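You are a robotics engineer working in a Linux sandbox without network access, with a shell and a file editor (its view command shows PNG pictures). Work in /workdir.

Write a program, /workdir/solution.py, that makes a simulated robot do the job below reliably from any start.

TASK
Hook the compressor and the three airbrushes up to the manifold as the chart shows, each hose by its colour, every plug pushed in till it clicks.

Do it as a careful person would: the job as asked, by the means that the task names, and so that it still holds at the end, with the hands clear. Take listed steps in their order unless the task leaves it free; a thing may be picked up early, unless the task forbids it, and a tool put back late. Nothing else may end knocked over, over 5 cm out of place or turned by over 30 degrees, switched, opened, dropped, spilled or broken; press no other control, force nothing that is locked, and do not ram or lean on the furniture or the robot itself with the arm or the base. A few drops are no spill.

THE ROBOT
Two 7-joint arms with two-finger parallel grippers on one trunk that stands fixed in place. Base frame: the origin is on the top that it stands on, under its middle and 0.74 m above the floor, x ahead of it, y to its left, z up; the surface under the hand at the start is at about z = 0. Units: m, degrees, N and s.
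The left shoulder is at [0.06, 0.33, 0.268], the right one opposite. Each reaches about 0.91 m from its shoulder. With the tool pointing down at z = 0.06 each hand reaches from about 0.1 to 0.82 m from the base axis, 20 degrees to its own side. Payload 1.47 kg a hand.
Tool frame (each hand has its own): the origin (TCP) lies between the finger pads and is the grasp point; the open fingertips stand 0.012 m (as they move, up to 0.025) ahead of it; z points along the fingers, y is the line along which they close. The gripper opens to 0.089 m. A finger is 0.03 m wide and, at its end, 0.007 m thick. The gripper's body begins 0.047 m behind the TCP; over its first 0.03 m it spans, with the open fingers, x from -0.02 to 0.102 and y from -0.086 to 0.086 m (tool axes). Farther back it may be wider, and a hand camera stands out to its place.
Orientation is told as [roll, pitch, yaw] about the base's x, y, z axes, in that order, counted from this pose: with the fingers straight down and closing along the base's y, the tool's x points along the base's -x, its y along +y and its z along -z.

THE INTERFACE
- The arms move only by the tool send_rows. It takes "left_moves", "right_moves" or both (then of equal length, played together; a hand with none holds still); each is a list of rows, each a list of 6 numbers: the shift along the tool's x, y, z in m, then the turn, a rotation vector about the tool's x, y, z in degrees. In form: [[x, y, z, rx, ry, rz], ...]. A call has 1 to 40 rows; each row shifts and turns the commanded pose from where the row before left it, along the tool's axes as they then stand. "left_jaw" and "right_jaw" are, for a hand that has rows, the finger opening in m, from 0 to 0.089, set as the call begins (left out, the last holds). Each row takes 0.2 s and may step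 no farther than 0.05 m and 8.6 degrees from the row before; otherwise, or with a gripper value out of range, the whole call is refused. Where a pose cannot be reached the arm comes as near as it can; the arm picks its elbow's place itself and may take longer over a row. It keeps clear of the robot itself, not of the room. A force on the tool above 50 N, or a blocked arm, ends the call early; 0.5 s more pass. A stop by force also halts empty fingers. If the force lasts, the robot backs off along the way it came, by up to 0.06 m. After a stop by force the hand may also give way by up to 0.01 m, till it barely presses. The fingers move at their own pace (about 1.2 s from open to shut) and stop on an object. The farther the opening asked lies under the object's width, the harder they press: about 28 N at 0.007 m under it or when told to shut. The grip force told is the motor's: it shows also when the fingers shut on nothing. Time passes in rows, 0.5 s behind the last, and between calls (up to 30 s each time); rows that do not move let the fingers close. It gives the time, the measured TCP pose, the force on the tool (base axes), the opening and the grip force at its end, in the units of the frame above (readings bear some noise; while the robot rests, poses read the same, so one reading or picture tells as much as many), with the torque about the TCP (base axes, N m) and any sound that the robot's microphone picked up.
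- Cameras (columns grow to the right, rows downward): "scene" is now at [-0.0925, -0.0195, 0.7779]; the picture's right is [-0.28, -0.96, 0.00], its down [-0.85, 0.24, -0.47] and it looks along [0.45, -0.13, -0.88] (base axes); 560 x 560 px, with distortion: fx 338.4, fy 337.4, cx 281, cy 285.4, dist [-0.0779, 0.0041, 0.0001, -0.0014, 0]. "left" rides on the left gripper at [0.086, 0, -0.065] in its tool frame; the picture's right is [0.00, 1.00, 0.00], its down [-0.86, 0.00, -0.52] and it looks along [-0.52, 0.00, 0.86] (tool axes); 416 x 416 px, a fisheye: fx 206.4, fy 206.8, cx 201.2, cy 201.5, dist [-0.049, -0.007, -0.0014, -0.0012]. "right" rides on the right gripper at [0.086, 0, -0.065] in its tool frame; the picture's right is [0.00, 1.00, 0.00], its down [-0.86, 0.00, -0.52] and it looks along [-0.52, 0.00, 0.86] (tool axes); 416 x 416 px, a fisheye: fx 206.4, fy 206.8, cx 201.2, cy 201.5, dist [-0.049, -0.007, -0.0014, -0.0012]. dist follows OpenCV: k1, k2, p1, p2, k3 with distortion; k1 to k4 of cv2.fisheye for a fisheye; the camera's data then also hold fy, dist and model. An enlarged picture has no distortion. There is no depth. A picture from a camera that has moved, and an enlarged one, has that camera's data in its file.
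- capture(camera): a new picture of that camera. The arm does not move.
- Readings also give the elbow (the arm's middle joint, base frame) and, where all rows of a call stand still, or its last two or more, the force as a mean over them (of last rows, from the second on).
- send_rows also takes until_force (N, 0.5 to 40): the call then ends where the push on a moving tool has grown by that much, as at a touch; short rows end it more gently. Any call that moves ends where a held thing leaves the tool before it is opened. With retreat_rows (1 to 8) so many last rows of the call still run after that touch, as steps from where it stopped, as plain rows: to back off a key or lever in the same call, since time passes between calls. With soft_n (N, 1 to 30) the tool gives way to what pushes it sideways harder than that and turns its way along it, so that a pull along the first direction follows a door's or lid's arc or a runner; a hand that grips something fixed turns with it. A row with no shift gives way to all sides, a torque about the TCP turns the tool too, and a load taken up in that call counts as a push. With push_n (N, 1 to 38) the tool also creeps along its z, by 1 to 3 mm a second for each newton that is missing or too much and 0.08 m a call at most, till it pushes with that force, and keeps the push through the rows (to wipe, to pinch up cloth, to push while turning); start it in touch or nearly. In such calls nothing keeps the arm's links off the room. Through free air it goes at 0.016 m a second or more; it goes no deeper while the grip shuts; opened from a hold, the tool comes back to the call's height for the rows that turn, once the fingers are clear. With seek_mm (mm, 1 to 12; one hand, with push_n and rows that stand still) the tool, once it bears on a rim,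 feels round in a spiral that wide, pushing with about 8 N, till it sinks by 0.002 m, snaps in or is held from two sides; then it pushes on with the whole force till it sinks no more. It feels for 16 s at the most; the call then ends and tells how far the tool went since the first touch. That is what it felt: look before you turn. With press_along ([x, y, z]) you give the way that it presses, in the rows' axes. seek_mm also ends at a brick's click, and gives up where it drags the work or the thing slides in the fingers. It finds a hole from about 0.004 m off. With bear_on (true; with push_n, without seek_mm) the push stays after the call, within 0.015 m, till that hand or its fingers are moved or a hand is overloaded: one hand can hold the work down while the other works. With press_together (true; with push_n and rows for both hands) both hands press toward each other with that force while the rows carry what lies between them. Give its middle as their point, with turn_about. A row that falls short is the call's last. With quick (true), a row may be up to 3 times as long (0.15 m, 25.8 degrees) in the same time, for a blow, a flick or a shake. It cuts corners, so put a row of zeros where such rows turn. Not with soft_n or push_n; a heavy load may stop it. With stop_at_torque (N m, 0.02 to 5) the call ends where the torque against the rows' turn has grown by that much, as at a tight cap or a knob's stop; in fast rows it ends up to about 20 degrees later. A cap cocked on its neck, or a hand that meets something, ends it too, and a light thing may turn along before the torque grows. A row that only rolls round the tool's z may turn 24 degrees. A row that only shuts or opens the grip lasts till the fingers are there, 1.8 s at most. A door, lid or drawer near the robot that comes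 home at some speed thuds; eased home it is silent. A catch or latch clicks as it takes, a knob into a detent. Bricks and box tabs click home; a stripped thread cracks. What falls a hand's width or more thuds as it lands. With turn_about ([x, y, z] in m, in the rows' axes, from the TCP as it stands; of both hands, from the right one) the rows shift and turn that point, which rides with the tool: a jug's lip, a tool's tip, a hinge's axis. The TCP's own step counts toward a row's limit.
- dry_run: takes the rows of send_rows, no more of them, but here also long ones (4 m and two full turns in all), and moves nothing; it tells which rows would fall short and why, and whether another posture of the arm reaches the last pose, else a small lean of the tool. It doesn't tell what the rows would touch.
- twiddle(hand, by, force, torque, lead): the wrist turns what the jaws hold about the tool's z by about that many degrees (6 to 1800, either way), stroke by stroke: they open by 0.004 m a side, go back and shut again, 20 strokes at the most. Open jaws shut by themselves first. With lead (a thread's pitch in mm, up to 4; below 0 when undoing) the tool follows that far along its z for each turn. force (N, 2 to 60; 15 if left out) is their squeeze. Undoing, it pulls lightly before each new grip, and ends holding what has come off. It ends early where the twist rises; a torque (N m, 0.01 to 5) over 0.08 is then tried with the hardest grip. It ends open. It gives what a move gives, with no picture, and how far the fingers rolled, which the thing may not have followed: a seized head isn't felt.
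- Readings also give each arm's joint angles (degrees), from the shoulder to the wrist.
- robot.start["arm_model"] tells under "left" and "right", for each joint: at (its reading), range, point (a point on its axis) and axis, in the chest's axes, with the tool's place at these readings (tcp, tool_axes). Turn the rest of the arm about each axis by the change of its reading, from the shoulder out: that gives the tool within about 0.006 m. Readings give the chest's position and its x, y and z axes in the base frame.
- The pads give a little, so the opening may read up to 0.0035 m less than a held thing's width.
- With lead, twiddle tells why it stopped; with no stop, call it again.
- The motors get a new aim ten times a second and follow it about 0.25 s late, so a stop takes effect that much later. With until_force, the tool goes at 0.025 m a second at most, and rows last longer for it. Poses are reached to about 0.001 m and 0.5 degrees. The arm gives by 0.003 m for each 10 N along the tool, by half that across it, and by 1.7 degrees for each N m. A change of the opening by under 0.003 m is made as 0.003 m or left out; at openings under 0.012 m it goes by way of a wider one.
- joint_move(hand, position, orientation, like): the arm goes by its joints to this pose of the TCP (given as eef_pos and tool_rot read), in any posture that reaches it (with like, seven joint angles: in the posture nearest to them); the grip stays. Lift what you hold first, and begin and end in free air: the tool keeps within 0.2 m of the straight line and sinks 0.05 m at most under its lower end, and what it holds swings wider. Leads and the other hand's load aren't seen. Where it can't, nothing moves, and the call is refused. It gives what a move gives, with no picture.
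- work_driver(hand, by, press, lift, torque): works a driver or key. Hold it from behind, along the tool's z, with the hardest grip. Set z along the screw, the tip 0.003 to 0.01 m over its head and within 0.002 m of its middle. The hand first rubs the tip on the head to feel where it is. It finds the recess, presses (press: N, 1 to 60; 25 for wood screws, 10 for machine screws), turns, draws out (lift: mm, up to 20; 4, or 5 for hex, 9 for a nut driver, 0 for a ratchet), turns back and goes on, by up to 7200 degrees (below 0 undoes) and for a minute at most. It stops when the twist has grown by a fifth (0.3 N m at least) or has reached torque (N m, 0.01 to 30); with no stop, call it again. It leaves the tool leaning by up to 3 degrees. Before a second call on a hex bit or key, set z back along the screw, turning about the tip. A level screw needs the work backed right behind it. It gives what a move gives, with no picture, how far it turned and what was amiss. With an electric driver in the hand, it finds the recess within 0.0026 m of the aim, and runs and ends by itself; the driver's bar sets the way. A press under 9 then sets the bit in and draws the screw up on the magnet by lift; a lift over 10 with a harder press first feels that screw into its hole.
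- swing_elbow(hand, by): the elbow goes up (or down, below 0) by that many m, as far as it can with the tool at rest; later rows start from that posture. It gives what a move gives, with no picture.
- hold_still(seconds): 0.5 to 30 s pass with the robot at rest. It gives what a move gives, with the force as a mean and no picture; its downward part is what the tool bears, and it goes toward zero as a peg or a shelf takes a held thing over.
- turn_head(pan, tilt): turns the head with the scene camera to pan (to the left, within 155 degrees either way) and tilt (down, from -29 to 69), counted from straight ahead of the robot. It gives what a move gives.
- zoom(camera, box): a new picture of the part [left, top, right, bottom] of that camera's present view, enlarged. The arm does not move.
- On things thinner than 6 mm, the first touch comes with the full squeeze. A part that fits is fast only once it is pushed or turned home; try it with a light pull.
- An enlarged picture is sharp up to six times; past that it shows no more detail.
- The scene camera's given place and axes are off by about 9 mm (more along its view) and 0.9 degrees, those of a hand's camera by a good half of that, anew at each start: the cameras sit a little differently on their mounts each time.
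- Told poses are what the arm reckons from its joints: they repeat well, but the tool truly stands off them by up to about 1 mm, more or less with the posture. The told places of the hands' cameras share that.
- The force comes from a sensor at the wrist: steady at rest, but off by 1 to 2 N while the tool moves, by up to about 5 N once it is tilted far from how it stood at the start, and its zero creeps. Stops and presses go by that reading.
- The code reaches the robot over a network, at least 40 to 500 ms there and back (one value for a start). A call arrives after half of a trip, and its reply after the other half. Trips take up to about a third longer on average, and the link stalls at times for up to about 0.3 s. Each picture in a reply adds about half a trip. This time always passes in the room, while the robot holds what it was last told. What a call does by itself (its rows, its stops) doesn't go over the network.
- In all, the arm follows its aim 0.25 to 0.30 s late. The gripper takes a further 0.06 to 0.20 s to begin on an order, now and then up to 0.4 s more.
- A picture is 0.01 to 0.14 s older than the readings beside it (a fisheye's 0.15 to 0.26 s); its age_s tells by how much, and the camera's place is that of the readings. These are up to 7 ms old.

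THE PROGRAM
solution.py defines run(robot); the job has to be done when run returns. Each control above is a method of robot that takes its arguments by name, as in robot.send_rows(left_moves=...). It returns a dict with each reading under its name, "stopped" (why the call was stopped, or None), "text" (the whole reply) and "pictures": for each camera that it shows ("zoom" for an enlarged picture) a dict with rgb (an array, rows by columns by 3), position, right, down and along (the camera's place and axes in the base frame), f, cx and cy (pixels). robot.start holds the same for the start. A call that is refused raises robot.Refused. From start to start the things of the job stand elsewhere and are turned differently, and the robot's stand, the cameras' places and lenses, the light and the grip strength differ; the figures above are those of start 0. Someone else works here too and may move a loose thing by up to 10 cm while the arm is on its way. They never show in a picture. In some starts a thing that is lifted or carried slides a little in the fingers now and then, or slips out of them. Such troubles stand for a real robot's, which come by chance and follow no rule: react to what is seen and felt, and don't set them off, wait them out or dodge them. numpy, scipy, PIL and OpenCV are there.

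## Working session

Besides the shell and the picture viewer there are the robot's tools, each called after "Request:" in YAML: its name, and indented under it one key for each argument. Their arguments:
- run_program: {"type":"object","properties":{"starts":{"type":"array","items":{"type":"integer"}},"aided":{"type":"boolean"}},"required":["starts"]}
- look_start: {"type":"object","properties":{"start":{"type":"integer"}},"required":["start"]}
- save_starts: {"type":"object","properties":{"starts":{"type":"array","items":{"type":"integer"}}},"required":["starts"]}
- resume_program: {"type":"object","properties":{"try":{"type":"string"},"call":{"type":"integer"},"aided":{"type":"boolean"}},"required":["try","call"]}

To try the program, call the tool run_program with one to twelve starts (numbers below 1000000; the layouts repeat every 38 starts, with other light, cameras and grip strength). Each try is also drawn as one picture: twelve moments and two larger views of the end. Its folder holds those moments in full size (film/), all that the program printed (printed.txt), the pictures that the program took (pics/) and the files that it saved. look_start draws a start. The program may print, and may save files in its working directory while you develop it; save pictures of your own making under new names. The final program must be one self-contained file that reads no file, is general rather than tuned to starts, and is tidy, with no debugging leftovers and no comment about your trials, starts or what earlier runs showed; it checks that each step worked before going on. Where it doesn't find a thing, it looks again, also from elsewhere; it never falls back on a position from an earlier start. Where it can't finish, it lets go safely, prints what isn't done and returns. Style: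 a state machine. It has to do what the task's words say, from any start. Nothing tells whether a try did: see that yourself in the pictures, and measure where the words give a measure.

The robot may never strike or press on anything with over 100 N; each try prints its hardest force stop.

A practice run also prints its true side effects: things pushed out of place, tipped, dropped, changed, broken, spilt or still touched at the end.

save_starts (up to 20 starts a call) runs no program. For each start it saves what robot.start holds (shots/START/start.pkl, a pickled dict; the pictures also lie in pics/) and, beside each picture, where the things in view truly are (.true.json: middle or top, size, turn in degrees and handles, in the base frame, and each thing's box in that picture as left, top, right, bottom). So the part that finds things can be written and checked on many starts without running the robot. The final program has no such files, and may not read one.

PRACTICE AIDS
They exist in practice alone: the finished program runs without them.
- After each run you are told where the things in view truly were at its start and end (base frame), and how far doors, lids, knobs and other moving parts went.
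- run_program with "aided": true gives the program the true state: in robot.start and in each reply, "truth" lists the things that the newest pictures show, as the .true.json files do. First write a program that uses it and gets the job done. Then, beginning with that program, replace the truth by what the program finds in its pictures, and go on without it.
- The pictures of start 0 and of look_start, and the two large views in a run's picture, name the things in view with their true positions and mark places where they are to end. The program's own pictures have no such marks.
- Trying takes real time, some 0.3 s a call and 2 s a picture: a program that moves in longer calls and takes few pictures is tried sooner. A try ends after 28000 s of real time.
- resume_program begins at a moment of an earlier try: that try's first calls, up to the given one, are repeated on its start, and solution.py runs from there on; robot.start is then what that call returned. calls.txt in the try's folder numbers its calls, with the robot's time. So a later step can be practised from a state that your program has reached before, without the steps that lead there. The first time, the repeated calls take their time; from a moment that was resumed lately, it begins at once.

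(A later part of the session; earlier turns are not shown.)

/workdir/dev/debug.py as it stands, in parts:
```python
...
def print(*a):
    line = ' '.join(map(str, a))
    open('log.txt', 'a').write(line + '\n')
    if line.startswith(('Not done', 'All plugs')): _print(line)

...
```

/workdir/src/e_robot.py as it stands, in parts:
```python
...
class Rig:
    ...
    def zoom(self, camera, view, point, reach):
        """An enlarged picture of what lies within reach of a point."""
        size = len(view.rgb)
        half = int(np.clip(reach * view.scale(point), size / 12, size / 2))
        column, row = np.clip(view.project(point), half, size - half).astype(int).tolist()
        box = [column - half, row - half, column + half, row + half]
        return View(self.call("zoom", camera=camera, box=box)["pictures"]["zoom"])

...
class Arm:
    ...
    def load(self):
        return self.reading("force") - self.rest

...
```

Request:
run_program:
  starts: [9,2,4,6]
  aided: true

```text
start 9: the program ran to its end; ended at 1145 s after 606 calls; force stops 0; side effects: none; picture: runs/026_start9/film.png
truly, at the start (base frame, m): black airbrush hose middle [0.464, 0.061, 0.004]; black hose plug middle [0.47, 0.284, 0.007], turned -1.0 degrees; black hose plug middle [0.46, -0.161, 0.007], turned -1.0 degrees; pink airbrush hose middle [0.341, 0.034, 0.004]; pink hose plug middle [0.331, 0.332, 0.007], turned 2.0 degrees; pink hose plug middle [0.352, -0.264, 0.007], turned 2.0 degrees; blue airbrush hose middle [0.23, -0.011, 0.005]; blue hose plug middle [0.191, 0.279, 0.007], turned -8.0 degrees; blue hose plug middle [0.302, -0.297, 0.007], turned 6.0 degrees; teal airbrush hose middle [0.24, -0.052, 0.003]; teal hose plug middle [0.26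, 0.29, 0.007], turned -3.0 degrees; teal hose plug middle [0.224, -0.394, 0.007], turned -3.0 degrees; pink airbrush middle [0.518, -0.22, 0.103], turned -90.0 degrees; blue airbrush middle [0.518, -0.305, 0.103], turned -90.0 degrees; teal airbrush middle [0.518, -0.39, 0.103], turned -90.0 degrees; hook-up chart middle [0.648, -0.134, 0.188], turned -90.0 degrees
truly, at the end (base frame, m): black airbrush hose middle [0.372, 0.128, 0.035]; black hose plug middle [0.508, 0.164, 0.055], turned -80.0 degrees; black hose plug middle [0.464, 0.085, 0.055], turned -90.0 degrees; pink airbrush hose middle [0.32, -0.143, 0.039]; pink hose plug middle [0.464, -0.035, 0.055], turned -89.0 degrees; pink hose plug middle [0.464, -0.22, 0.093], turned 92.0 degrees; blue airbrush hose middle [0.318, -0.207, 0.038]; blue hose plug middle [0.464, -0.095, 0.055], turned -88.0 degrees; blue hose plug middle [0.464, -0.305, 0.093], turned 92.0 degrees; teal airbrush hose middle [0.318, -0.175, 0.04]; teal hose plug middle [0.464, 0.025, 0.055], turned -88.0 degrees; teal hose plug middle [0.464, -0.39, 0.093], turned 91.0 degrees; teal airbrush middle [0.518, -0.39, 0.103], turned -90.0 degrees; blue airbrush middle [0.518, -0.305, 0.103], turned -90.0 degrees; pink airbrush middle [0.518, -0.22, 0.103], turned -90.0 degrees; bench compressor middle [0.611, 0.189, 0.061], turned -76.0 degrees
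All plugs have clicked in.

start 2: the program ran to its end; ended at 819 s after 538 calls; force stops 0; side effects: none; picture: runs/026_start2/film.png
truly, at the start (base frame, m): black airbrush hose middle [0.334, -0.028, 0.004]; black hose plug middle [0.352, 0.195, 0.007], turned -4.0 degrees; black hose plug middle [0.317, -0.25, 0.007], turned -4.0 degrees; pink airbrush hose middle [0.385, -0.288, 0.004]; pink hose plug middle [0.372, 0.01, 0.007], turned 3.0 degrees; pink hose plug middle [0.398, -0.585, 0.007], turned 3.0 degrees; blue airbrush hose middle [0.242, -0.202, 0.004]; blue hose plug middle [0.233, 0.096, 0.007], turned 2.0 degrees; blue hose plug middle [0.252, -0.5, 0.007], turned 2.0 degrees; teal airbrush hose middle [0.162, -0.124, 0.003]; teal hose plug middle [0.118, 0.216, 0.007], turned 7.0 degrees; teal hose plug middle [0.207, -0.464, 0.007], turned 7.0 degrees; bench compressor middle [0.614, 0.12, 0.061], turned -88.0 degrees; pink airbrush middle [0.468, -0.32, 0.103], turned -90.0 degrees; hook-up chart middle [0.61, -0.326, 0.188], turned -92.0 degrees; teal airbrush middle [0.468, -0.49, 0.103], turned -90.0 degrees
truly, at the end (base frame, m): black airbrush hose middle [0.355, 0.068, 0.029]; black hose plug middle [0.511, 0.116, 0.055], turned -87.0 degrees; black hose plug middle [0.414, -0.015, 0.055], turned 92.0 degrees; pink airbrush hose middle [0.274, -0.242, 0.04]; pink hose plug middle [0.414, -0.135, 0.055], turned 93.0 degrees; pink hose plug middle [0.414, -0.32, 0.093], turned -86.0 degrees; blue airbrush hose middle [0.268, -0.301, 0.038]; blue hose plug middle [0.414, -0.195, 0.055], turned -88.0 degrees; blue hose plug middle [0.414, -0.405, 0.093], turned -91.0 degrees; teal airbrush hose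 middle [0.268, -0.275, 0.039]; teal hose plug middle [0.414, -0.075, 0.055], turned -88.0 degrees; teal hose plug middle [0.414, -0.49, 0.093], turned 90.0 degrees; teal airbrush middle [0.468, -0.49, 0.103], turned -90.0 degrees; blue airbrush middle [0.468, -0.405, 0.103], turned -90.0 degrees; pink airbrush middle [0.468, -0.32, 0.103], turned -90.0 degrees; hook-up chart middle [0.61, -0.326, 0.188], turned -92.0 degrees
All plugs have clicked in.

start 4: the program ran to its end; ended at 989 s after 538 calls; force stops 1, the hardest at 50 N; side effects: none; picture: runs/026_start4/film.png
truly, at the start (base frame, m): black airbrush hose middle [0.432, 0.13, 0.004]; black hose plug middle [0.411, 0.352, 0.007], turned 5.0 degrees; black hose plug middle [0.453, -0.092, 0.007], turned 5.0 degrees; pink airbrush hose middle [0.367, -0.081, 0.005]; pink hose plug middle [0.359, 0.214, 0.007], turned 5.0 degrees; pink hose plug middle [0.411, -0.373, 0.007], turned 20.0 degrees; blue airbrush hose middle [0.331, 0.041, 0.005]; blue hose plug middle [0.298, 0.337, 0.007], turned 7.0 degrees; blue hose plug middle [0.332, -0.255, 0.008], turned -14.0 degrees; teal airbrush hose middle [0.251, 0.09, 0.003]; teal hose plug middle [0.288, 0.431, 0.007], turned -7.0 degrees; teal hose plug middle [0.215, -0.251, 0.007], turned -6.0 degrees; blue airbrush middle [0.518, -0.255, 0.103], turned -90.0 degrees; pink airbrush middle [0.518, -0.17, 0.103], turned -90.0 degrees; teal airbrush middle [0.518, -0.34, 0.103], turned -90.0 degrees; hook-up chart middle [0.658, -0.173, 0.188], turned -89.0 degrees
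truly, at the end (base frame, m): black airbrush hose middle [0.381, 0.164, 0.036]; black hose plug middle [0.504, 0.272, 0.055], turned -53.0 degrees; black hose plug middle [0.464, 0.135, 0.055], turned 94.0 degrees; pink airbrush hose middle [0.342, -0.036, 0.034]; pink hose plug middle [0.464, 0.016, 0.055], turned -91.0 degrees; pink hose plug middle [0.464, -0.17, 0.093], turned 92.0 degrees; blue airbrush hose middle [0.338, -0.098, 0.051]; blue hose plug middle [0.464, -0.045, 0.055], turned -92.0 degrees; blue hose plug middle [0.464, -0.255, 0.093], turned -90.0 degrees; teal airbrush hose middle [0.321, -0.133, 0.035]; teal hose plug middle [0.464, 0.075, 0.055], turned -88.0 degrees; teal hose plug middle [0.464, -0.34, 0.093], turned 90.0 degrees; teal airbrush middle [0.518, -0.34, 0.103], turned -90.0 degrees; blue airbrush middle [0.518, -0.255, 0.103], turned -90.0 degrees; bench compressor middle [0.593, 0.331, 0.061], turned -57.0 degrees; pink airbrush middle [0.518, -0.17, 0.103], turned -90.0 degrees
All plugs have clicked in.

start 6: the program ran to its end; ended at 1669 s after 824 calls; force stops 0; side effects: none; picture: runs/026_start6/film.png
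truly, at the start (base frame, m): black airbrush hose middle [0.446, 0.002, 0.007]; black hose plug middle [0.462, 0.225, 0.007], turned -5.0 degrees; black hose plug middle [0.426, -0.22, 0.007], turned 178.0 degrees; pink airbrush hose middle [0.418, -0.203, 0.005]; pink hose plug middle [0.476, 0.081, 0.007], turned 4.0 degrees; pink hose plug middle [0.37, -0.49, 0.007], turned 7.0 degrees; blue airbrush hose middle [0.396, -0.207, 0.004]; blue hose plug middle [0.422, 0.079, 0.007], turned -25.0 degrees; blue hose plug middle [0.42, -0.498, 0.007], turned -4.0 degrees; teal airbrush hose middle [0.298, -0.116, 0.003]; teal hose plug middle [0.358, 0.222, 0.007], turned -10.0 degrees; teal hose plug middle [0.24, -0.454, 0.007], turned -10.0 degrees; blue airbrush middle [0.518, -0.355, 0.103], turned -90.0 degrees; pink airbrush middle [0.518, -0.27, 0.103], turned -90.0 degrees; teal airbrush middle [0.518, -0.44, 0.103], turned -90.0 degrees; hook-up chart middle [0.685, -0.227, 0.188], turned -91.0 degrees
truly, at the end (base frame, m): black airbrush hose middle [0.389, 0.058, 0.045]; black hose plug middle [0.521, 0.151, 0.055], turned -81.0 degrees; black hose plug middle [0.464, 0.035, 0.055], turned -89.0 degrees; pink airbrush hose middle [0.34, -0.143, 0.039]; pink hose plug middle [0.464, -0.085, 0.055], turned 88.0 degrees; pink hose plug middle [0.464, -0.27, 0.093], turned 91.0 degrees; blue airbrush hose middle [0.32, -0.241, 0.037]; blue hose plug middle [0.464, -0.145, 0.055], turned -89.0 degrees; blue hose plug middle [0.464, -0.355, 0.093], turned 93.0 degrees; teal airbrush hose middle [0.334, -0.203, 0.046]; teal hose plug middle [0.464, -0.025, 0.055], turned 91.0 degrees; teal hose plug middle [0.464, -0.44, 0.093], turned 90.0 degrees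; teal airbrush middle [0.518, -0.44, 0.103], turned -90.0 degrees; blue airbrush middle [0.518, -0.355, 0.103], turned -90.0 degrees; pink airbrush middle [0.518, -0.27, 0.103], turned -90.0 degrees
All plugs have clicked in.
```

```bash
cd /workdir; for s in 9 2 4 6; do echo == $s; grep -v "^    " runs/026_start$s/log.txt; done
```

```text
== 9
pick: the fingers don't get down to the bench 0.0028
  fetch manifold IN [ 0.46 -0.16] -92: left hose l0.31 lean(0, 0) at [0.467 0.151] 84 to [0.437 0.256] 37 h0.10 -> [0.396 0.001] -73 c0.27 t91
manifold IN: the black plug is in
port 2: the pink plug is in
  regrip compressor False [-15.  -4.   0.] 0.03 0.016479929573217096
  hold 60 [-26.  15.  -0.] 0.01996653248050596
compressor: the black plug is in
  fetch port 3 [0.194 0.277] 85: left plug l0.01 lean(12, -25) at [0.193 0.266] 85 to [0.334 0.236] 88 h0.11 -> [0.329 0.244] 88 c0.16 t527
port 3: the blue plug is in
  fetch port 1 [0.263 0.288] 88: left plug l0.01 lean(15, 0) at [0.263 0.277] 88 to [0.344 0.306] 81 h0.11 -> [0.339 0.314] 81 c0.11 t675
port 1: the teal plug is in
pink airbrush: the pink plug is in
  fetch blue airbrush [ 0.286 -0.362] -37: right plug l0.01 lean(-15, 0) at [ 0.277 -0.356] -37 to [ 0.313 -0.445] -79 h0.11 -> [ 0.308 -0.454] -79 c0.15 t883
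blue airbrush: the blue plug is in
  fetch teal airbrush [ 0.208 -0.385] -88: right plug l0.01 lean(-12, 25) at [ 0.207 -0.374] -88 to [ 0.303 -0.448] -86 h0.11 -> [ 0.298 -0.457] -86 c0.13 t1017
teal airbrush: the teal plug is in
All plugs have clicked in.
== 2
manifold IN: the black plug is in
  fetch port 2 [0.372 0.009] 91: right hose l0.12 lean(0, 0) at [ 0.38 -0.11] -83 to [ 0.335 -0.2  ] -80 h0.10 -> [ 0.314 -0.082] 100 c0.13 t112
port 2: the pink plug is in
  regrip compressor False [15.  1.  0.] 0.03 0.026263185239086138
  hold 90 [-30.  -0.  -0.] 0.02889333086437916
compressor: the black plug is in
port 3: the blue plug is in
  fetch port 1 [0.121 0.214] 95: left plug l0.01 lean(12, -25) at [0.122 0.203] 95 to [0.307 0.188] 81 h0.11 -> [0.303 0.196] 81 c0.17 t467
port 1: the teal plug is in
pink airbrush: the pink plug is in
blue airbrush: the blue plug is in
  fetch teal airbrush [ 0.17  -0.497] -85: right plug l0.01 lean(-15, 0) at [ 0.169 -0.486] -85 to [ 0.25 -0.53] -84 h0.11 -> [ 0.245 -0.539] -84 c0.09 t715
teal airbrush: the teal plug is in
All plugs have clicked in.
== 4
  fetch manifold IN [ 0.453 -0.091] -84: left hose l0.18 lean(0, 15) at [0.43  0.091] 97 to [0.22  0.135] 45 h0.10 -> [ 0.167 -0.006] -61 c0.35 t36
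manifold IN: the black plug is in
port 2: the pink plug is in
port 1: the teal plug is in
port 3: the blue plug is in
  fetch compressor [0.235 0.264] 82: left plug l0.01 lean(15, 0) at [0.233 0.253] 82 to [0.329 0.387] 82 h0.11 -> [0.324 0.396] 82 c0.13 t397
  regrip compressor False [13.  8.  0.] 0.03 0.029499999999999922
  hold 45 [-30.  -0.  -0.] 0.03716124284078751
compressor: the black plug is in
   [send_rows 565]  ['heard: pop']
compressor: the plug has come out
  regrip compressor False [12.  8.  0.] 0.03 0.0295
  hold 45 [-30.  -0.  -0.] 0.03794315129686527
   [send_rows 705] stopped in row 10 (left hand): the force on the tool passed its limit at 50 N (the readings are from after the []
compressor: the black plug is in
pink airbrush: the pink plug is in
blue airbrush: the blue plug is in
  fetch teal airbrush [ 0.231 -0.328] -53: right plug l0.01 lean(-15, 0) at [ 0.224 -0.319] -53 to [ 0.335 -0.378] -79 h0.11 -> [ 0.331 -0.387] -79 c0.13 t881
teal airbrush: the teal plug is in
All plugs have clicked in.
== 6
  fetch manifold IN [ 0.426 -0.218] -91: left hose l0.34 lean(0, 0) at [0.459 0.124] 84 to [0.414 0.169] 38 h0.10 -> [ 0.409 -0.111] -67 c0.52 t51
  fetch manifold IN [ 0.425 -0.151] -68: right hose l0.09 lean(0, 0) at [ 0.402 -0.066] -73 to [ 0.267 -0.021] -131 h0.10 -> [ 0.21  -0.087] -131 c0.17 t118
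manifold IN: the black plug is in
  fetch port 3 [0.42  0.079] 64: left plug l0.01 lean(-15, 0) at [0.415 0.069] 64 to [0.409 0.129] 91 h0.11 -> [0.415 0.137] 91 c0.12 t348
fetch: there is no room for the fingers
  fetch port 3 [0.42  0.079] 64: right hose l0.09 lean(0, 0) at [ 0.387 -0.002] -112 to [ 0.252 -0.002] -70 h0.10 -> [0.222 0.081] 110 c0.15 t383
port 3: the blue plug is in
  fetch port 2 [0.481 0.091] 76: right hose l0.18 lean(0, 15) at [ 0.431 -0.085] -120 to [ 0.371 -0.024] -89 h0.10 -> [0.428 0.122] 25 c0.30 t551
port 2: the pink plug is in
pick: the fingers don't get down to the bench 0.0030
  fetch port 1 [0.356 0.222] 79: left hose l0.14 lean(0, 0) at [0.335 0.087] 87 to [ 0.245 -0.003] 90 h0.10 -> [0.25  0.133] 75 c0.19 t753
port 1: the teal plug is in
  fetch compressor [0.077 0.076] 129: left hose l0.06 lean(0, 0) at [0.116 0.037] 139 to [0.326 0.247] 81 h0.10 -> [0.334 0.302] 81 c0.23 t905
   [send_rows 974] stopped in row 20 (left hand): the arm was blocked (forearm on something outside); the commanded pose is now t []
   [send_rows 978] stopped in row 7 (left hand): the arm was blocked (forearm on something outside); the commanded pose is now th []
  regrip compressor False [8. 1. 0.] 0.03 0.02335715709408832
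  hold 135 [-30.  -0.  -0.] 0.0356546177942289
compressor: the black plug is in
  fetch blue airbrush [ 0.461 -0.461] -30: right hose l0.06 lean(0, 0) at [ 0.414 -0.43 ] -34 to [ 0.354 -0.49 ] -79 h0.10 -> [ 0.365 -0.545] -79 c0.14 t1175
blue airbrush: the blue plug is in
  fetch pink airbrush [ 0.225 -0.377] -102: right hose l0.25 lean(0, 0) at [ 0.274 -0.135] -110 to [ 0.304 -0.105] -12 h0.10 -> [ 0.37  -0.247] -114 c0.64 t1320
  fetch pink airbrush [ 0.265 -0.37 ] -84: right plug l0.01 lean(-15, 0) at [ 0.264 -0.359] -84 to [ 0.315 -0.448] -81 h0.11 -> [ 0.31  -0.457] -81 c0.10 t1390
pink airbrush: the pink plug is in
  fetch teal airbrush [ 0.22 -0.48] -85: right plug l0.01 lean(-15, 0) at [ 0.219 -0.469] -85 to [ 0.285 -0.484] -85 h0.11 -> [ 0.28  -0.492] -85 c0.08 t1533
teal airbrush: the teal plug is in
All plugs have clicked in.
```

```bash
cd /workdir && grep "^    " runs/026_start4/log.txt | cut -c1-260
```

```text
    drift left [-9.  0. 10. -1.  7.  2. -5.] err 0.001 [0.18 0.1  0.1 ] t71
    drift left [ 22.   1. -25.   1. -13.  -5.   9.] err 0.001 [0.22 0.14 0.05] t75
    drift right [-20.  11.  20.   2.  17.  -7. -14.] err 0.001 [ 0.16 -0.03  0.12] t106
    drift right [ 59.   8. -62.   0.  17.   1. -13.] err 0.001 [0.32 0.08 0.15] t128
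    drift right [ 21.  -3. -25.   0.  13.  -1.  -8.] err 0.001 [0.39 0.13 0.15] t134
    fit 2.6 0.0 -0.1 | 0.0 0.0 s0.63 loose 5.5 0.1 -2.7 | 0.1 2.2 s0.83 hole -0.4 2.2 l0.77 lean [0. 0. 0.] right TRUE 2.0 -0.4 0.3 t0
    push 4.8/6,3,-0 8.6/8,2,-1 9.6/15,5,-4 [] grip 27.8 14.7
    push 10.6/20,4,-4 15.2/22,4,-2 ['snap'] grip 27.7 14.7
    relaxed [-0.  1. -2.]
    fit 1.1 -0.1 -0.1 | -0.1 -0.5 s0.70 loose 3.2 -0.0 -2.1 | -0.2 1.2 s0.87 hole -3.0 -0.3 l0.75 lean [0. 0. 0.] left TRUE 1.3 -0.2 0.2 t0
    push 6.0/4,-1,-2 8.0/11,-2,-4 11.2/11,-1,-2 11.7/15,-2,-4 [] grip 27.7 14.7
    push 13.1/24,-2,-6 17.5/24,-1,-2 ['snap'] grip 27.6 14.7
    relaxed [-1. -0.  0.]
    drift left [ 14.   1. -16.   0. -14.  -1.  10.] err 0.000 [0.28 0.42 0.12] t251
    drift left [-16.  -1.  16.  -0.   8.   1.  -7.] err 0.001 [0.36 0.19 0.15] t275
    fit 0.9 -0.1 -0.1 | -0.0 4.9 s0.90 loose 0.2 -0.2 0.1 | -0.3 2.3 s0.57 hole -2.2 1.2 l0.76 lean [0. 0. 0.] left TRUE 0.9 -0.1 0.9 t5
    fit 0.2 -0.0 -0.1 | -0.2 0.4 s1.00 loose 1.2 -0.0 -1.2 | -0.2 1.3 s1.00 hole -0.0 0.1 l0.76 lean [-0.  5.  0.] left TRUE -0.7 0.0 1.2 t1
    push 6.5/3,0,-0 11.1/6,-1,-2 12.8/15,-2,-6 [] grip 27.8 14.7
    push 14.1/22,-2,-6 18.4/23,0,-4 ['snap'] grip 29.0 14.7
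    relaxed [-3.  0.  2.]
    drift left [ 26.   4. -30.   1. -26.  -4.  19.] err 0.001 [0.3  0.32 0.12] t328
    drift left [-12.  -0.  12.   0.   3.   0.  -2.] err 0.001 [0.36 0.08 0.15] t353
    drift left [-16.   0.  17.  -0.  -4.   0.   3.] err 0.002 [ 0.39 -0.04  0.15] t358
    fit 0.0 -0.5 -0.2 | -0.9 -3.1 s0.70 loose 1.9 0.1 -1.8 | 0.5 -1.6 s0.83 hole -3.1 -1.2 l0.74 lean [0. 0. 0.] left TRUE 0.3 0.2 0.3 t-2
    push 6.4/3,-0,-2 10.3/6,-1,-1 11.8/14,-3,-4 11.9/15,-2,-3 [] grip 28.2 14.7
    push 12.6/23,-4,-5 13.0/31,-3,-5 18.2/30,-1,-1 ['snap'] grip 27.0 14.7
    relaxed [-0. -1. -0.]
    drift left [ 15.  -0. -15.  -0.  -4.   1.   4.] err 0.001 [0.33 0.39 0.11] t427
    drift left [ 15.  -1. -16.   0.  -3.  -0.   2.] err 0.001 [0.33 0.39 0.05] t430
    fit 1.1 -0.1 -0.1 | -0.9 -1.2 s0.53 loose 3.8 -0.1 -2.6 | -0.6 0.7 s0.77 hole -1.2 -0.4 l0.77 lean [0. 0. 0.] left TRUE 2.5 0.4 -0.1 t0
    push 5.8/5,1,-1 10.2/8,-0,-4 11.0/16,-0,-6 [] grip 27.7 14.7
    push 11.2/15,1,-2 11.6/19,-1,-3 [] grip 27.3 14.7
    relaxed [-1. -3.  0.]
    drift right [  7.  -7. -23.   1.  24.  -5.  -8.] err 0.001 [0.49 0.26 0.07] t528
    drift left [ 16. -10. -20.  -0.  13.   2. -10.] err 0.001 [0.54 0.45 0.17] t539
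    push 10.8/20,7,-5 12.5/28,6,-5 16.9/27,4,-2 19.9/28,2,-1 20.0/28,2,-1 20.1/24,-1,-0 20.1/24,-1,0 20.2/24,-3,-2 20.3/31,-1,-3 20.3/28,-3,-3 22.0/24,-3,-0 ['snap'] grip 28.4 14.7
    relaxed [ 0.  0. -0.]
    fit -0.2 -0.1 0.0 | 2.2 -0.2 s0.63 loose 3.2 0.4 -2.6 | 1.1 0.4 s0.77 hole -1.6 -0.5 l0.77 lean [0. 0. 0.] left TRUE 1.1 0.6 0.7 t0
    push 3.6/8,-3,-4 7.0/11,-3,-3 9.8/9,0,0 10.7/17,-2,-4 [] grip 28.3 14.7
    push [] grip 28.3 14.7
    relaxed [-0. -1. -0.]
    drift right [  9.  -3. -29.  -1.  26.  -0.  -7.] err 0.001 [0.51 0.24 0.17] t679
    drift right [  7.  -9. -28.   2.  29.  -7.  -8.] err 0.000 [0.49 0.26 0.07] t686
    drift left [ 16. -10. -20.  -0.  13.   1. -10.] err 0.001 [0.54 0.45 0.17] t696
    push 11.2/20,7,-6 14.3/27,6,-5 17.8/17,0,-1 ['snap'] grip 28.1 15.6
    relaxed [14. 16. -0.]
    drift right [-29.   4.  36.   0. -17.  -1.  11.] err 0.000 [0.47 0.09 0.2 ] t748
    fit 0.6 0.0 -0.2 | 0.1 -0.4 s0.87 loose 1.4 0.0 -0.8 | 0.2 -0.0 s0.83 hole -2.2 0.5 l0.76 lean [0. 0. 0.] right TRUE 0.2 -0.6 0.1 t0
    push 4.5/9,1,-4 8.0/11,1,-3 8.8/17,0,-4 [] grip 28.1 14.7
    push 10.1/25,2,-7 14.7/26,0,-4 ['snap'] grip 27.3 14.7
    relaxed [-1.  0. -1.]
    drift right [ 14.  -1. -14.   0.  -8.   0.   6.] err 0.001 [ 0.35 -0.23  0.15] t847
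    drift right [-11.   2.  12.   0.   5.  -1.  -4.] err 0.001 [ 0.41 -0.25  0.11] t853
    fit 0.4 -0.3 -0.1 | -0.6 -1.0 s0.67 loose 1.2 -0.4 -0.8 | -1.3 -0.5 s0.70 hole -2.5 0.1 l0.75 lean [0. 0. 0.] right TRUE -0.2 -0.4 0.3 t0
    push 5.0/6,3,-2 8.9/11,0,-4 9.8/15,0,-4 [] grip 28.0 14.7
    push 11.3/25,1,-5 15.2/27,0,-5 ['snap'] grip 27.5 14.7
    relaxed [ 1.  1. -3.]
    drift right [-47.  18.  56.   3.  36. -17. -28.] err 0.001 [ 0.25 -0.32  0.05] t903
    drift right [-43.  16.  45.   3.  31. -15. -28.] err 0.001 [ 0.25 -0.32  0.11] t906
    drift right [-26.   3.  26.   0.   8.  -2.  -7.] err 0.001 [ 0.34 -0.38  0.11] t911
    drift right [ 13.  -0. -13.  -0.  -1.   0.   2.] err 0.001 [ 0.34 -0.38  0.05] t914
    drift right [-43.  17.  40.   2.  29. -10. -24.] err 0.001 [ 0.4  -0.34  0.15] t957
    fit -0.0 0.1 -0.2 | 0.2 -0.8 s0.73 loose 1.0 0.1 -0.9 | 0.2 -0.4 s0.77 hole -2.4 -0.3 l0.75 lean [0. 0. 0.] right TRUE 0.0 -0.3 -0.4 t0
    push 5.3/9,2,-4 8.1/9,1,-1 9.8/19,1,-6 [] grip 27.5 14.7
    push 14.5/18,-0,-3 ['snap'] grip 28.0 14.7
    relaxed [-1.  0. -0.]
```

```bash
cd /workdir && head -3 runs/026_start4/calls.txt | cut -c1-300; awk '{ for(i=1;i<=NF;i++) if ($i ~ /^[0-9.]+$/ && i==2) t=$i } {print}' runs/026_start4/calls.txt | grep -n -E " (5[3-9][0-9]|69[0-9]|7[0-2][0-9])(\.[0-9])? ?s" | cut -c1-220 | head -70
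```

```text
1 1.6 s send_rows
2 3.6 s joint_move
3 5.0 s joint_move
290:290 530.6 s send_rows
291:291 532.8 s send_rows
292:292 535.3 s joint_move
293:293 537.0 s joint_move
294:294 538.7 s send_rows
295:295 539.9 s joint_move
296:296 544.8 s send_rows
297:297 547.4 s send_rows
298:298 549.2 s send_rows
299:299 550.5 s send_rows
300:300 551.7 s send_rows
301:301 553.0 s send_rows
302:302 554.2 s send_rows
303:303 555.1 s send_rows
304:304 556.5 s send_rows
305:305 557.4 s send_rows
306:306 558.6 s send_rows
307:307 559.9 s send_rows
308:308 561.1 s send_rows
309:309 562.4 s send_rows
310:310 565.2 s send_rows
311:311 566.9 s send_rows
312:312 571.7 s send_rows
313:313 574.8 s send_rows
314:314 578.2 s send_rows
315:315 579.7 s send_rows
316:316 581.9 s joint_move
317:317 583.5 s joint_move
318:318 584.5 s send_rows
319:319 587.6 s send_rows
320:320 593.0 s send_rows
321:321 594.3 s send_rows
322:322 596.4 s joint_move
323:323 598.5 s joint_move
324:324 599.8 s joint_move
376:376 690.2 s send_rows
377:377 692.9 s joint_move
378:378 694.7 s joint_move
379:379 696.3 s send_rows
380:380 697.6 s joint_move
381:381 702.2 s send_rows
382:382 704.8 s send_rows
383:383 706.7 s send_rows
384:384 707.9 s send_rows
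385:385 709.2 s send_rows
386:386 710.2 s send_rows
387:387 711.7 s send_rows
388:388 712.9 s send_rows
389:389 714.6 s send_rows
390:390 719.4 s send_rows
391:391 722.7 s send_rows
392:392 726.2 s send_rows
393:393 727.4 s send_rows
394:394 729.6 s joint_move
```

```bash
cd /workdir && cat dev/pics.py; cat dev/data.py | head -40; ls runs/026_start4 | head; ls runs/026_start4/film
```

```text
# python3 dev/pics.py cols size run:n,n,n-m ...
import sys, json
sys.path.insert(0,'dev'); from data import *; from util import *
ims=[];labs=[]
for spec in sys.argv[3:]:
    run,ns=spec.split(':'); want=set()
    for p in ns.split(','):
        a=p.split('-'); want|=set(range(int(a[0]),int(a[-1])+1))
    d='runs/%s/pics/'%run
    for f in sorted((f for f in os.listdir(d) if f.endswith('.json') and 'true' not in f),key=lambda f:int(f.split('_')[0])):
        n=int(f.split('_')[0])
        if n in want: ims.append(cv2.imread(d+f.replace('json','png'))); labs.append('%s %s'%(run[9:],f[:-5]))
print(len(ims)); sheet(ims,'v/a.png',cols=int(sys.argv[1]),size=int(sys.argv[2]),labels=labs,bgr=True)
import pickle, glob, sys, os
sys.path.insert(0,'/workdir/src'); sys.path.insert(0,'/workdir/dev')
def load(k):
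    for r in ('012','011','010'):
        f='/workdir/runs/%s_start%d/P.pkl'%(r,k)
        if os.path.exists(f): return pickle.load(open(f,'rb'))
def start(k): return pickle.load(open('/workdir/shots/%d/start.pkl'%k,'rb'))
def truth_of(P,name):
    for v in P.values():
        if isinstance(v,dict) and v.get('truth'):
            for t in v['truth']:
                if t['name']==name: return t
def program(g):
    for f in sorted(glob.glob('/workdir/src/[a-z]_*.py')): exec(compile(open(f).read(),f,'exec'),g)
def pic(run,n):
    import json, cv2
    f=glob.glob('/workdir/runs/%s/pics/%03d_*.json'%(run,n))[0]
    j=json.load(open(f)); j['rgb']=cv2.imread(f.replace('.json','.png'))[:,:,::-1].copy(); return j
aim01.pkl
aim02.pkl
aim03.pkl
aim04.pkl
aim05.pkl
aim06.pkl
aim07.pkl
aim08.pkl
aim09.pkl
aim10.pkl
00_0s.png
01_42s.png
02_76s.png
03_136s.png
04_220s.png
05_341s.png
06_447s.png
07_599s.png
08_696s.png
09_819s.png
10_928s.png
11_989s.png
```

```bash
cd /workdir && ls runs/026_start4 | tail -8; ls runs/026_start4/pics | grep -v json | tr '\n' ' '; cat runs/026_start4/printed.txt | head; python3 - <<'E'
import json,glob
for f in sorted(glob.glob('runs/026_start4/pics/*.true.json')):
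    T=json.load(open(f))
    T=T if isinstance(T,list) else T.get('things',T)
    for t in T:
        if 'compressor' in t['name']: print(f[-25:], t.get('centre'), t.get('yaw'), t.get('turn'))
E
```

```text
aim10.pkl
calls.txt
film
film.png
log.txt
pics
printed.txt
solution.py
000_left.png 000_right.png 000_scene.png 005_zoom.png 011_zoom.png 015_scene.png 016_zoom.png 017_zoom.png 018_zoom.png 019_zoom.png 025_zoom.png 026_zoom.png 027_zoom.png 028_zoom.png 037_zoom.png 038_zoom.png 039_zoom.png 042_zoom.png 043_zoom.png 044_scene.png 045_zoom.png 046_zoom.png 047_zoom.png 048_zoom.png 055_zoom.png 077_scene.png 078_zoom.png 079_zoom.png 080_zoom.png 081_zoom.png 090_zoom.png 106_zoom.png 128_scene.png 129_zoom.png 130_zoom.png 131_zoom.png 132_zoom.png 138_zoom.png 149_zoom.png 170_scene.png 171_zoom.png 172_zoom.png 173_zoom.png 174_zoom.png 178_zoom.png 191_zoom.png 194_zoom.png 213_scene.png 214_zoom.png 215_zoom.png 216_zoom.png 217_zoom.png 221_zoom.png 234_zoom.png 255_scene.png 256_zoom.png 257_zoom.png 258_zoom.png 259_zoom.png 263_zoom.png 279_scene.png 280_zoom.png 281_zoom.png 282_zoom.png 283_zoom.png 287_zoom.png 297_zoom.png 315_scene.png 316_zoom.png 317_zoom.png 318_zoom.png 319_zoom.png 368_scene.png 369_zoom.png 370_zoom.png 371_zoom.png 372_zoom.png 373_zoom.png 378_zoom.png 386_zoom.png 403_scene.png 404_zoom.png 405_zoom.png 406_zoom.png 407_zoom.png 450_scene.png 451_zoom.png 452_zoom.png 453_zoom.png 454_zoom.png 459_zoom.png 468_zoom.png 487_scene.png 488_zoom.png 489_zoom.png 490_zoom.png 491_zoom.png 496_zoom.png 505_zoom.png 523_scene.png 524_zoom.png 525_zoom.png 526_zoom.png 527_zoom.png 532_zoom.png 547_scene.png 548_zoom.png 549_zoom.png 550_zoom.png 551_zoom.png 555_zoom.png 565_zoom.png 582_scene.png 583_zoom.png 584_zoom.png 585_zoom.png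 586_zoom.png All plugs have clicked in.
```

View /workdir/runs/026_start4/film.png

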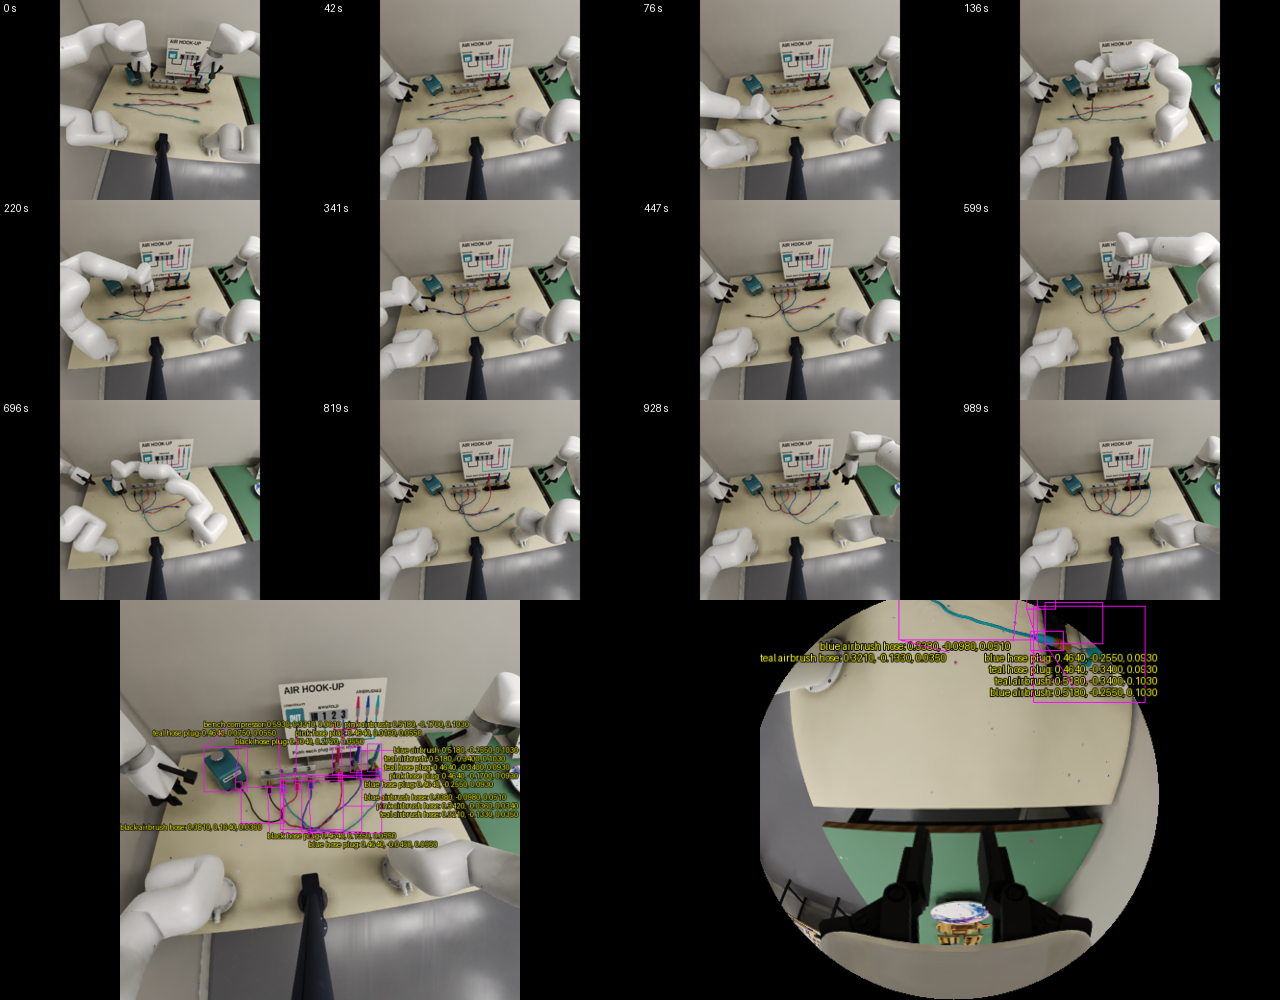

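```bash
cd /workdir && cat > solution.py <<'E'
import numpy as np
def show(tag, r):
    print(tag, 'L', r['left_eef_pos'], r['left_tool_rot'], r['left_force'], 'R', r['right_eef_pos'], r['right_force'], r.get('stopped'), [l for l in r.get('text','').splitlines() if 'heard' in l],
          [(t['centre'], t.get('yaw'), t.get('tilt')) for t in (r.get('truth') or []) if 'compressor' in t['name']])
def run(robot):
    from scipy.spatial.transform import Rotation
    r = robot.start; show('start', r)
    z = robot.zoom(camera='scene', box=[90, 190, 230, 330]); print([t for t in z['truth'] if 'compressor' in t['name'] or 'black' in t['name']])
    robot.capture(camera='left'); robot.capture(camera='right')
    A = Rotation.from_euler('xyz', r['left_tool_rot'], degrees=True).as_matrix() @ np.diag([-1., 1, -1])
    for i in range(8):
        r = robot.send_rows(left_moves=[list(A.T @ [0, 0, 0.004]) + [0, 0, 0], [0] * 6]); show(i, r)
    z = robot.zoom(camera='scene', box=[90, 190, 230, 330]); print([t for t in z['truth'] if 'compressor' in t['name'] or 'black' in t['name']])
E
```

```text
(no output)
```

Request:
resume_program:
  try: "026_start4"
  call: 310
  aided: true

```text
start 4: the program ran to its end; ended at 575 s after 12 calls; force stops 0; side effects: air black hose a is still touched; picture: runs/027_start4/film.png
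truly, at the start (base frame, m): black airbrush hose middle [0.432, 0.13, 0.004]; black hose plug middle [0.411, 0.352, 0.007], turned 5.0 degrees; black hose plug middle [0.453, -0.092, 0.007], turned 5.0 degrees; pink airbrush hose middle [0.367, -0.081, 0.005]; pink hose plug middle [0.359, 0.214, 0.007], turned 5.0 degrees; pink hose plug middle [0.411, -0.373, 0.007], turned 20.0 degrees; blue airbrush hose middle [0.331, 0.041, 0.005]; blue hose plug middle [0.298, 0.337, 0.007], turned 7.0 degrees; blue hose plug middle [0.332, -0.255, 0.008], turned -14.0 degrees; teal airbrush hose middle [0.251, 0.09, 0.003]; teal hose plug middle [0.288, 0.431, 0.007], turned -7.0 degrees; teal hose plug middle [0.215, -0.251, 0.007], turned -6.0 degrees; blue airbrush middle [0.518, -0.255, 0.103], turned -90.0 degrees; pink airbrush middle [0.518, -0.17, 0.103], turned -90.0 degrees; teal airbrush middle [0.518, -0.34, 0.103], turned -90.0 degrees; hook-up chart middle [0.658, -0.173, 0.188], turned -89.0 degrees
truly, at the end (base frame, m): black airbrush hose middle [0.368, 0.161, 0.038]; black hose plug middle [0.486, 0.254, 0.052], turned -53.0 degrees; black hose plug middle [0.464, 0.135, 0.055], turned 93.0 degrees; pink airbrush hose middle [0.343, -0.045, 0.016]; pink hose plug middle [0.464, 0.016, 0.055], turned -91.0 degrees; pink hose plug middle [0.386, -0.294, 0.007], turned 20.0 degrees; blue airbrush hose middle [0.33, -0.026, 0.032]; blue hose plug middle [0.464, -0.045, 0.055], turned -91.0 degrees; blue hose plug middle [0.315, -0.223, 0.007], turned 168.0 degrees; teal airbrush hose middle [0.225, -0.052, 0.014]; teal hose plug middle [0.464, 0.075, 0.055], turned -88.0 degrees; bench compressor middle [0.592, 0.331, 0.061], turned -57.0 degrees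; pink airbrush middle [0.518, -0.17, 0.103], turned -90.0 degrees
, -57.0, 0)]
[{'name': 'black airbrush hose', 'centre': [0.368, 0.161, 0.038], 'corners': [[0.302, 0.166, 0.031], [0.331, 0.091, 0.029], [0.441, 0.135, 0.054], [0.466, 0.241, 0.052]], 'top_z': 0.054}, {'name': 'black hose plug', 'centre': [0.486, 0.254, 0.052], 'size': [0.016, 0.016, 0.05], 'yaw': -52.0, 'tilt': 91, 'foot_top_z': [0.043, 0.061]}, {'name': 'black hose plug', 'centre': [0.464, 0.135, 0.055], 'size': [0.016, 0.016, 0.05], 'yaw': 93.0, 'tilt': 91, 'foot_top_z': [0.044, 0.066]}, {'name': 'bench compressor', 'centre': [0.592, 0.331, 0.061], 'size': [0.12, 0.19, 0.122], 'yaw': -57.0, 'tilt': 0, 'foot_top_z': [0.0, 0.122]}]
0 L [0.5384, 0.3546, 0.1327] [-22.6, 19.7, 40.9] [2.3, 0.1, 14.3] R [0.479, 0.2452, 0.0652] [-0.8, 0.3, -0.8] None [] [([0.592, 0.331, 0.061], -57.0, 0)]
1 L [0.5373, 0.3545, 0.1328] [-22.4, 20.2, 41.1] [2.6, 1.4, 6.3] R [0.479, 0.2452, 0.0651] [-0.8, 0.2, -0.8] None [] [([0.592, 0.331, 0.061], -57.0, 0)]
2 L [0.5345, 0.3527, 0.1336] [-22.2, 20.7, 41.0] [0.9, -0.2, 0.3] R [0.479, 0.2452, 0.0651] [-0.4, 0.4, -1.0] None [] [([0.592, 0.331, 0.061], -57.0, 0)]
3 L [0.5346, 0.3526, 0.1381] [-22.2, 20.7, 41.0] [0.8, -0.2, 0.3] R [0.479, 0.2452, 0.0651] [-0.4, 0.4, -1.0] None [] [([0.592, 0.331, 0.061], -57.0, 0)]
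4 L [0.5345, 0.3526, 0.1422] [-22.2, 20.7, 41.0] [0.7, -0.3, 0.2] R [0.479, 0.2452, 0.0651] [-0.8, 0.3, -0.9] None [] [([0.592, 0.331, 0.061], -57.0, 0)]
5 L [0.5347, 0.3524, 0.1461] [-22.2, 20.7, 41.0] [0.8, -0.3, 0.3] R [0.479, 0.2452, 0.0651] [-0.5, 0.4, -0.7] None [] [([0.592, 0.331, 0.061], -57.0, 0)]
6 L [0.5358, 0.3524, 0.1503] [-22.2, 20.7, 41.0] [0.8, -0.2, 0.2] R [0.479, 0.2452, 0.0651] [-0.7, 0.5, -1.0] None [] [([0.592, 0.331, 0.061], -57.0, 0)]
7 L [0.5355, 0.3523, 0.1543] [-22.2, 20.7, 41.0] [0.8, -0.2, 0.2] R [0.479, 0.2452, 0.0651] [-0.7, 0.6, -1.1] None [] [([0.592, 0.331, 0.061], -57.0, 0)]
[{'name': 'black airbrush hose', 'centre': [0.368, 0.161, 0.038], 'corners': [[0.302, 0.166, 0.031], [0.331, 0.091, 0.029], [0.441, 0.135, 0.054], [0.467, 0.241, 0.052]], 'top_z': 0.054}, {'name': 'black hose plug', 'centre': [0.486, 0.254, 0.052], 'size': [0.016, 0.016, 0.05], 'yaw': -53.0, 'tilt': 90, 'foot_top_z': [0.043, 0.061]}, {'name': 'black hose plug', 'centre': [0.464, 0.135, 0.055], 'size': [0.016, 0.016, 0.05], 'yaw': 93.0, 'tilt': 91, 'foot_top_z': [0.044, 0.066]}, {'name': 'bench compressor', 'centre': [0.592, 0.331, 0.061], 'size': [0.12, 0.19, 0.122], 'yaw': -57.0, 'tilt': 0, 'foot_top_z': [0.0, 0.122]}]
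```

```bash
cd /workdir && cat > solution.py <<'E'
import numpy as np
def run(robot):
    from scipy.spatial.transform import Rotation
    r = robot.start; print(r['text']); print(sorted(k for k in r if k not in ('pictures',)))
    A = Rotation.from_euler('xyz', r['right_tool_rot'], degrees=True).as_matrix() @ np.diag([-1., 1, -1])
    w = np.array([np.cos(np.radians(33)), np.sin(np.radians(33)), 0])
    for i in range(2):
        r = robot.send_rows(right_moves=[list(A.T @ w * 0.003) + [0, 0, 0]] * 2 + [[0] * 6]); print('---'); print(r['stopped']); print('\n'.join(l for l in r['text'].splitlines() if not l.startswith(('left', 'chest', 'head')))[:900])
E
```

```text
(no output)
```

Request:
resume_program:
  try: "026_start4"
  call: 302

```text
start 4: the program ran to its end; ended at 557 s after 2 calls; force stops 0; side effects: air pump is still touched; air black hose a is still touched; picture: runs/028_start4/film.png
truly, at the start (base frame, m): black airbrush hose middle [0.432, 0.13, 0.004]; black hose plug middle [0.411, 0.352, 0.007], turned 5.0 degrees; black hose plug middle [0.453, -0.092, 0.007], turned 5.0 degrees; pink airbrush hose middle [0.367, -0.081, 0.005]; pink hose plug middle [0.359, 0.214, 0.007], turned 5.0 degrees; pink hose plug middle [0.411, -0.373, 0.007], turned 20.0 degrees; blue airbrush hose middle [0.331, 0.041, 0.005]; blue hose plug middle [0.298, 0.337, 0.007], turned 7.0 degrees; blue hose plug middle [0.332, -0.255, 0.008], turned -14.0 degrees; teal airbrush hose middle [0.251, 0.09, 0.003]; teal hose plug middle [0.288, 0.431, 0.007], turned -7.0 degrees; teal hose plug middle [0.215, -0.251, 0.007], turned -6.0 degrees; blue airbrush middle [0.518, -0.255, 0.103], turned -90.0 degrees; pink airbrush middle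 [0.518, -0.17, 0.103], turned -90.0 degrees; teal airbrush middle [0.518, -0.34, 0.103], turned -90.0 degrees; hook-up chart middle [0.658, -0.173, 0.188], turned -89.0 degrees
truly, at the end (base frame, m): black airbrush hose middle [0.378, 0.167, 0.038]; black hose plug middle [0.5, 0.273, 0.054], turned -43.0 degrees; black hose plug middle [0.464, 0.135, 0.055], turned 93.0 degrees; pink airbrush hose middle [0.343, -0.045, 0.016]; pink hose plug middle [0.464, 0.016, 0.055], turned -91.0 degrees; pink hose plug middle [0.386, -0.294, 0.007], turned 20.0 degrees; blue airbrush hose middle [0.33, -0.026, 0.032]; blue hose plug middle [0.464, -0.045, 0.055], turned -91.0 degrees; blue hose plug middle [0.315, -0.223, 0.007], turned 168.0 degrees; teal airbrush hose middle [0.225, -0.052, 0.014]; teal hose plug middle [0.464, 0.075, 0.055], turned -89.0 degrees; teal hose plug middle [0.229, -0.327, 0.007], turned 28.0 degrees; bench compressor middle [0.591, 0.331, 0.061], turned -58.0 degrees; pink airbrush middle [0.518, -0.17, 0.103], turned -90.0 degrees
clock: 554.2
left_eef_pos: [0.5382, 0.355, 0.1328]
left_tool_rot: [-22.5, 20.0, 40.8]
left_force: [-5.0, 2.2, 24.9]
left_still pressing with: 24
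left_torque: [0.12, 0.07, 0.01]
left_width: 0.0
left_grasp_force: 22.3
left_joint angles: [-74.4, 28.9, 65.0, 119.9, 4.2, 52.7, -148.9]
left_elbow: [0.1489, 0.472, 0.514]
right_eef_pos: [0.4937, 0.265, 0.0667]
right_tool_rot: [14.9, 1.7, 33.8]
right_force: [-23.1, -16.7, 0.5]
right_torque: [-0.28, 0.29, 0.07]
right_width: 0.0147
right_grasp_force: 28.5
right_joint angles: [43.1, 78.4, 32.3, 23.2, -17.1, 78.3, -160.8]
right_elbow: [0.2571, -0.107, 0.284]
right joints allow a turn about the tool's z of: [0.0, 0.0]
chest position: [-0.0002, 0.0, 0.268]
chest axes: [[1.0, 0.0, 0.0005], [0.0, 1.0, 0.0003], [-0.0005, -0.0003, 1.0]]
head pan, tilt: [-7.9, 58.1]
['arm_model', 'chest axes', 'chest position', 'clock', 'head pan, tilt', 'left_eef_pos', 'left_elbow', 'left_force', 'left_grasp_force', 'left_joint angles', 'left_still pressing with', 'left_tool_rot', 'left_torque', 'left_width', "right joints allow a turn about the tool's z of", 'right_eef_pos', 'right_elbow', 'right_force', 'right_grasp_force', 'right_joint angles', 'right_tool_rot', 'right_torque', 'right_width', 'stopped', 'text']
---
None
clock: 555.4
right_eef_pos: [0.4938, 0.2651, 0.0667]
right_tool_rot: [15.0, 1.7, 33.8]
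right_force: [-23.4, -16.8, 0.3]
right_torque: [-0.24, 0.26, 0.03]
right_width: 0.0147
right_grasp_force: 27.9
right_joint angles: [43.1, 78.4, 32.3, 23.1, -17.0, 78.3, -160.8]
right_elbow: [0.257, -0.1068, 0.283]
right hand out of reach, approached as far as the arm can: row 1 (row 1: the arm is stretched; short by 0.005 m and 0.0 degrees)
right joints allow a turn about the tool's z of: [340.0, -10.0]
---
None
clock: 556.6
right_eef_pos: [0.494, 0.2651, 0.0667]
right_tool_rot: [15.1, 1.6, 33.8]
right_force: [-22.9, -14.5, 1.6]
right_torque: [-0.38, 0.36, 0.08]
right_width: 0.0147
right_grasp_force: 27.0
right_joint angles: [43.6, 79.2, 32.2, 21.3, -16.9, 79.0, -161.1]
right_elbow: [0.2551, -0.1051, 0.279]
right joints allow a turn about the tool's z of: [340.0, -10.0]
```

```bash
cd /workdir && grep -n -B6 -A8 "forearm" runs/026_start6/log.txt | cut -c1-240; awk '$2>895 && $2<1000' runs/026_start6/calls.txt | tr '\n' ';'
```

```text
52-port 1: the teal plug is in
53-    relaxed [-1. -0. -1.]
54-  fetch compressor [0.077 0.076] 129: left hose l0.06 lean(0, 0) at [0.116 0.037] 139 to [0.326 0.247] 81 h0.10 -> [0.334 0.302] 81 c0.23 t905
55-    drift left [ 56.  10. -67.   2. -58.  -9.  43.] err 0.001 [0.23 0.16 0.1 ] t951
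56-    drift left [ 59.  -7. -66.  -2. -47.   5.  34.] err 0.001 [0.33 0.27 0.1 ] t958
57-    drift left [ 44.  -6. -52.  -1. -32.   4.  22.] err 0.001 [0.33 0.25 0.05] t962
58:   [send_rows 974] stopped in row 20 (left hand): the arm was blocked (forearm on something outside); the commanded pose is now t []
59:   [send_rows 978] stopped in row 7 (left hand): the arm was blocked (forearm on something outside); the commanded pose is now th []
60-    fit 0.4 0.3 -0.2 | 1.1 0.1 s0.70 loose 1.8 0.2 -1.3 | 1.1 1.3 s0.70 hole -1.6 -0.9 l0.77 lean [0. 0. 0.] left TRUE 1.2 -0.2 0.0 t2
61-    push 5.9/4,-2,-2 10.2/7,-1,-2 11.8/16,-2,-6 [] grip 27.8 14.8
62-    push 11.9/16,-0,-3 12.1/17,-0,-2 [] grip 27.7 14.8
63-    relaxed [-0.  0. -0.]
64-  regrip compressor False [8. 1. 0.] 0.03 0.02335715709408832
65-  hold 135 [-30.  -0.  -0.] 0.0356546177942289
66-    push 10.3/12,6,-4 10.8/21,7,-6 13.5/23,4,-5 17.5/25,3,-3 ['snap'] grip 27.5 14.8
67-compressor: the black plug is in
457 898.2 s send_rows;458 899.8 s send_rows;459 901.5 s joint_move;460 903.3 s joint_move;461 905.2 s joint_move;462 905.6 s capture;463 906.4 s zoom;464 907.4 s zoom;465 908.0 s zoom;466 908.7 s zoom;467 910.0 s zoom;468 910.6 s zoom;469 911.4 s zoom;470 912.1 s zoom;471 912.7 s zoom;472 913.3 s zoom;473 919.6 s send_rows;474 921.8 s joint_move;475 923.6 s joint_move;476 926.1 s joint_move;477 930.0 s send_rows;478 930.5 s zoom;479 933.6 s send_rows;480 936.7 s send_rows;481 938.3 s send_rows;482 940.9 s send_rows;483 944.0 s send_rows;484 951.0 s send_rows;485 958.0 s send_rows;486 961.7 s send_rows;487 963.4 s send_rows;488 965.0 s send_rows;489 968.5 s send_rows;490 974.2 s send_rows;491 977.9 s send_rows;492 983.1 s send_rows;493 984.7 s send_rows;494 987.0 s joint_move;495 987.5 s capture;496 988.2 s zoom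;497 989.3 s zoom;498 990.0 s zoom;499 990.7 s zoom;500 992.0 s zoom;501 992.7 s zoom;502 993.3 s zoom;503 994.0 s zoom;504 994.6 s zoom;505 995.3 s zoom;506 997.5 s send_rows;507 999.3 s joint_move;
```

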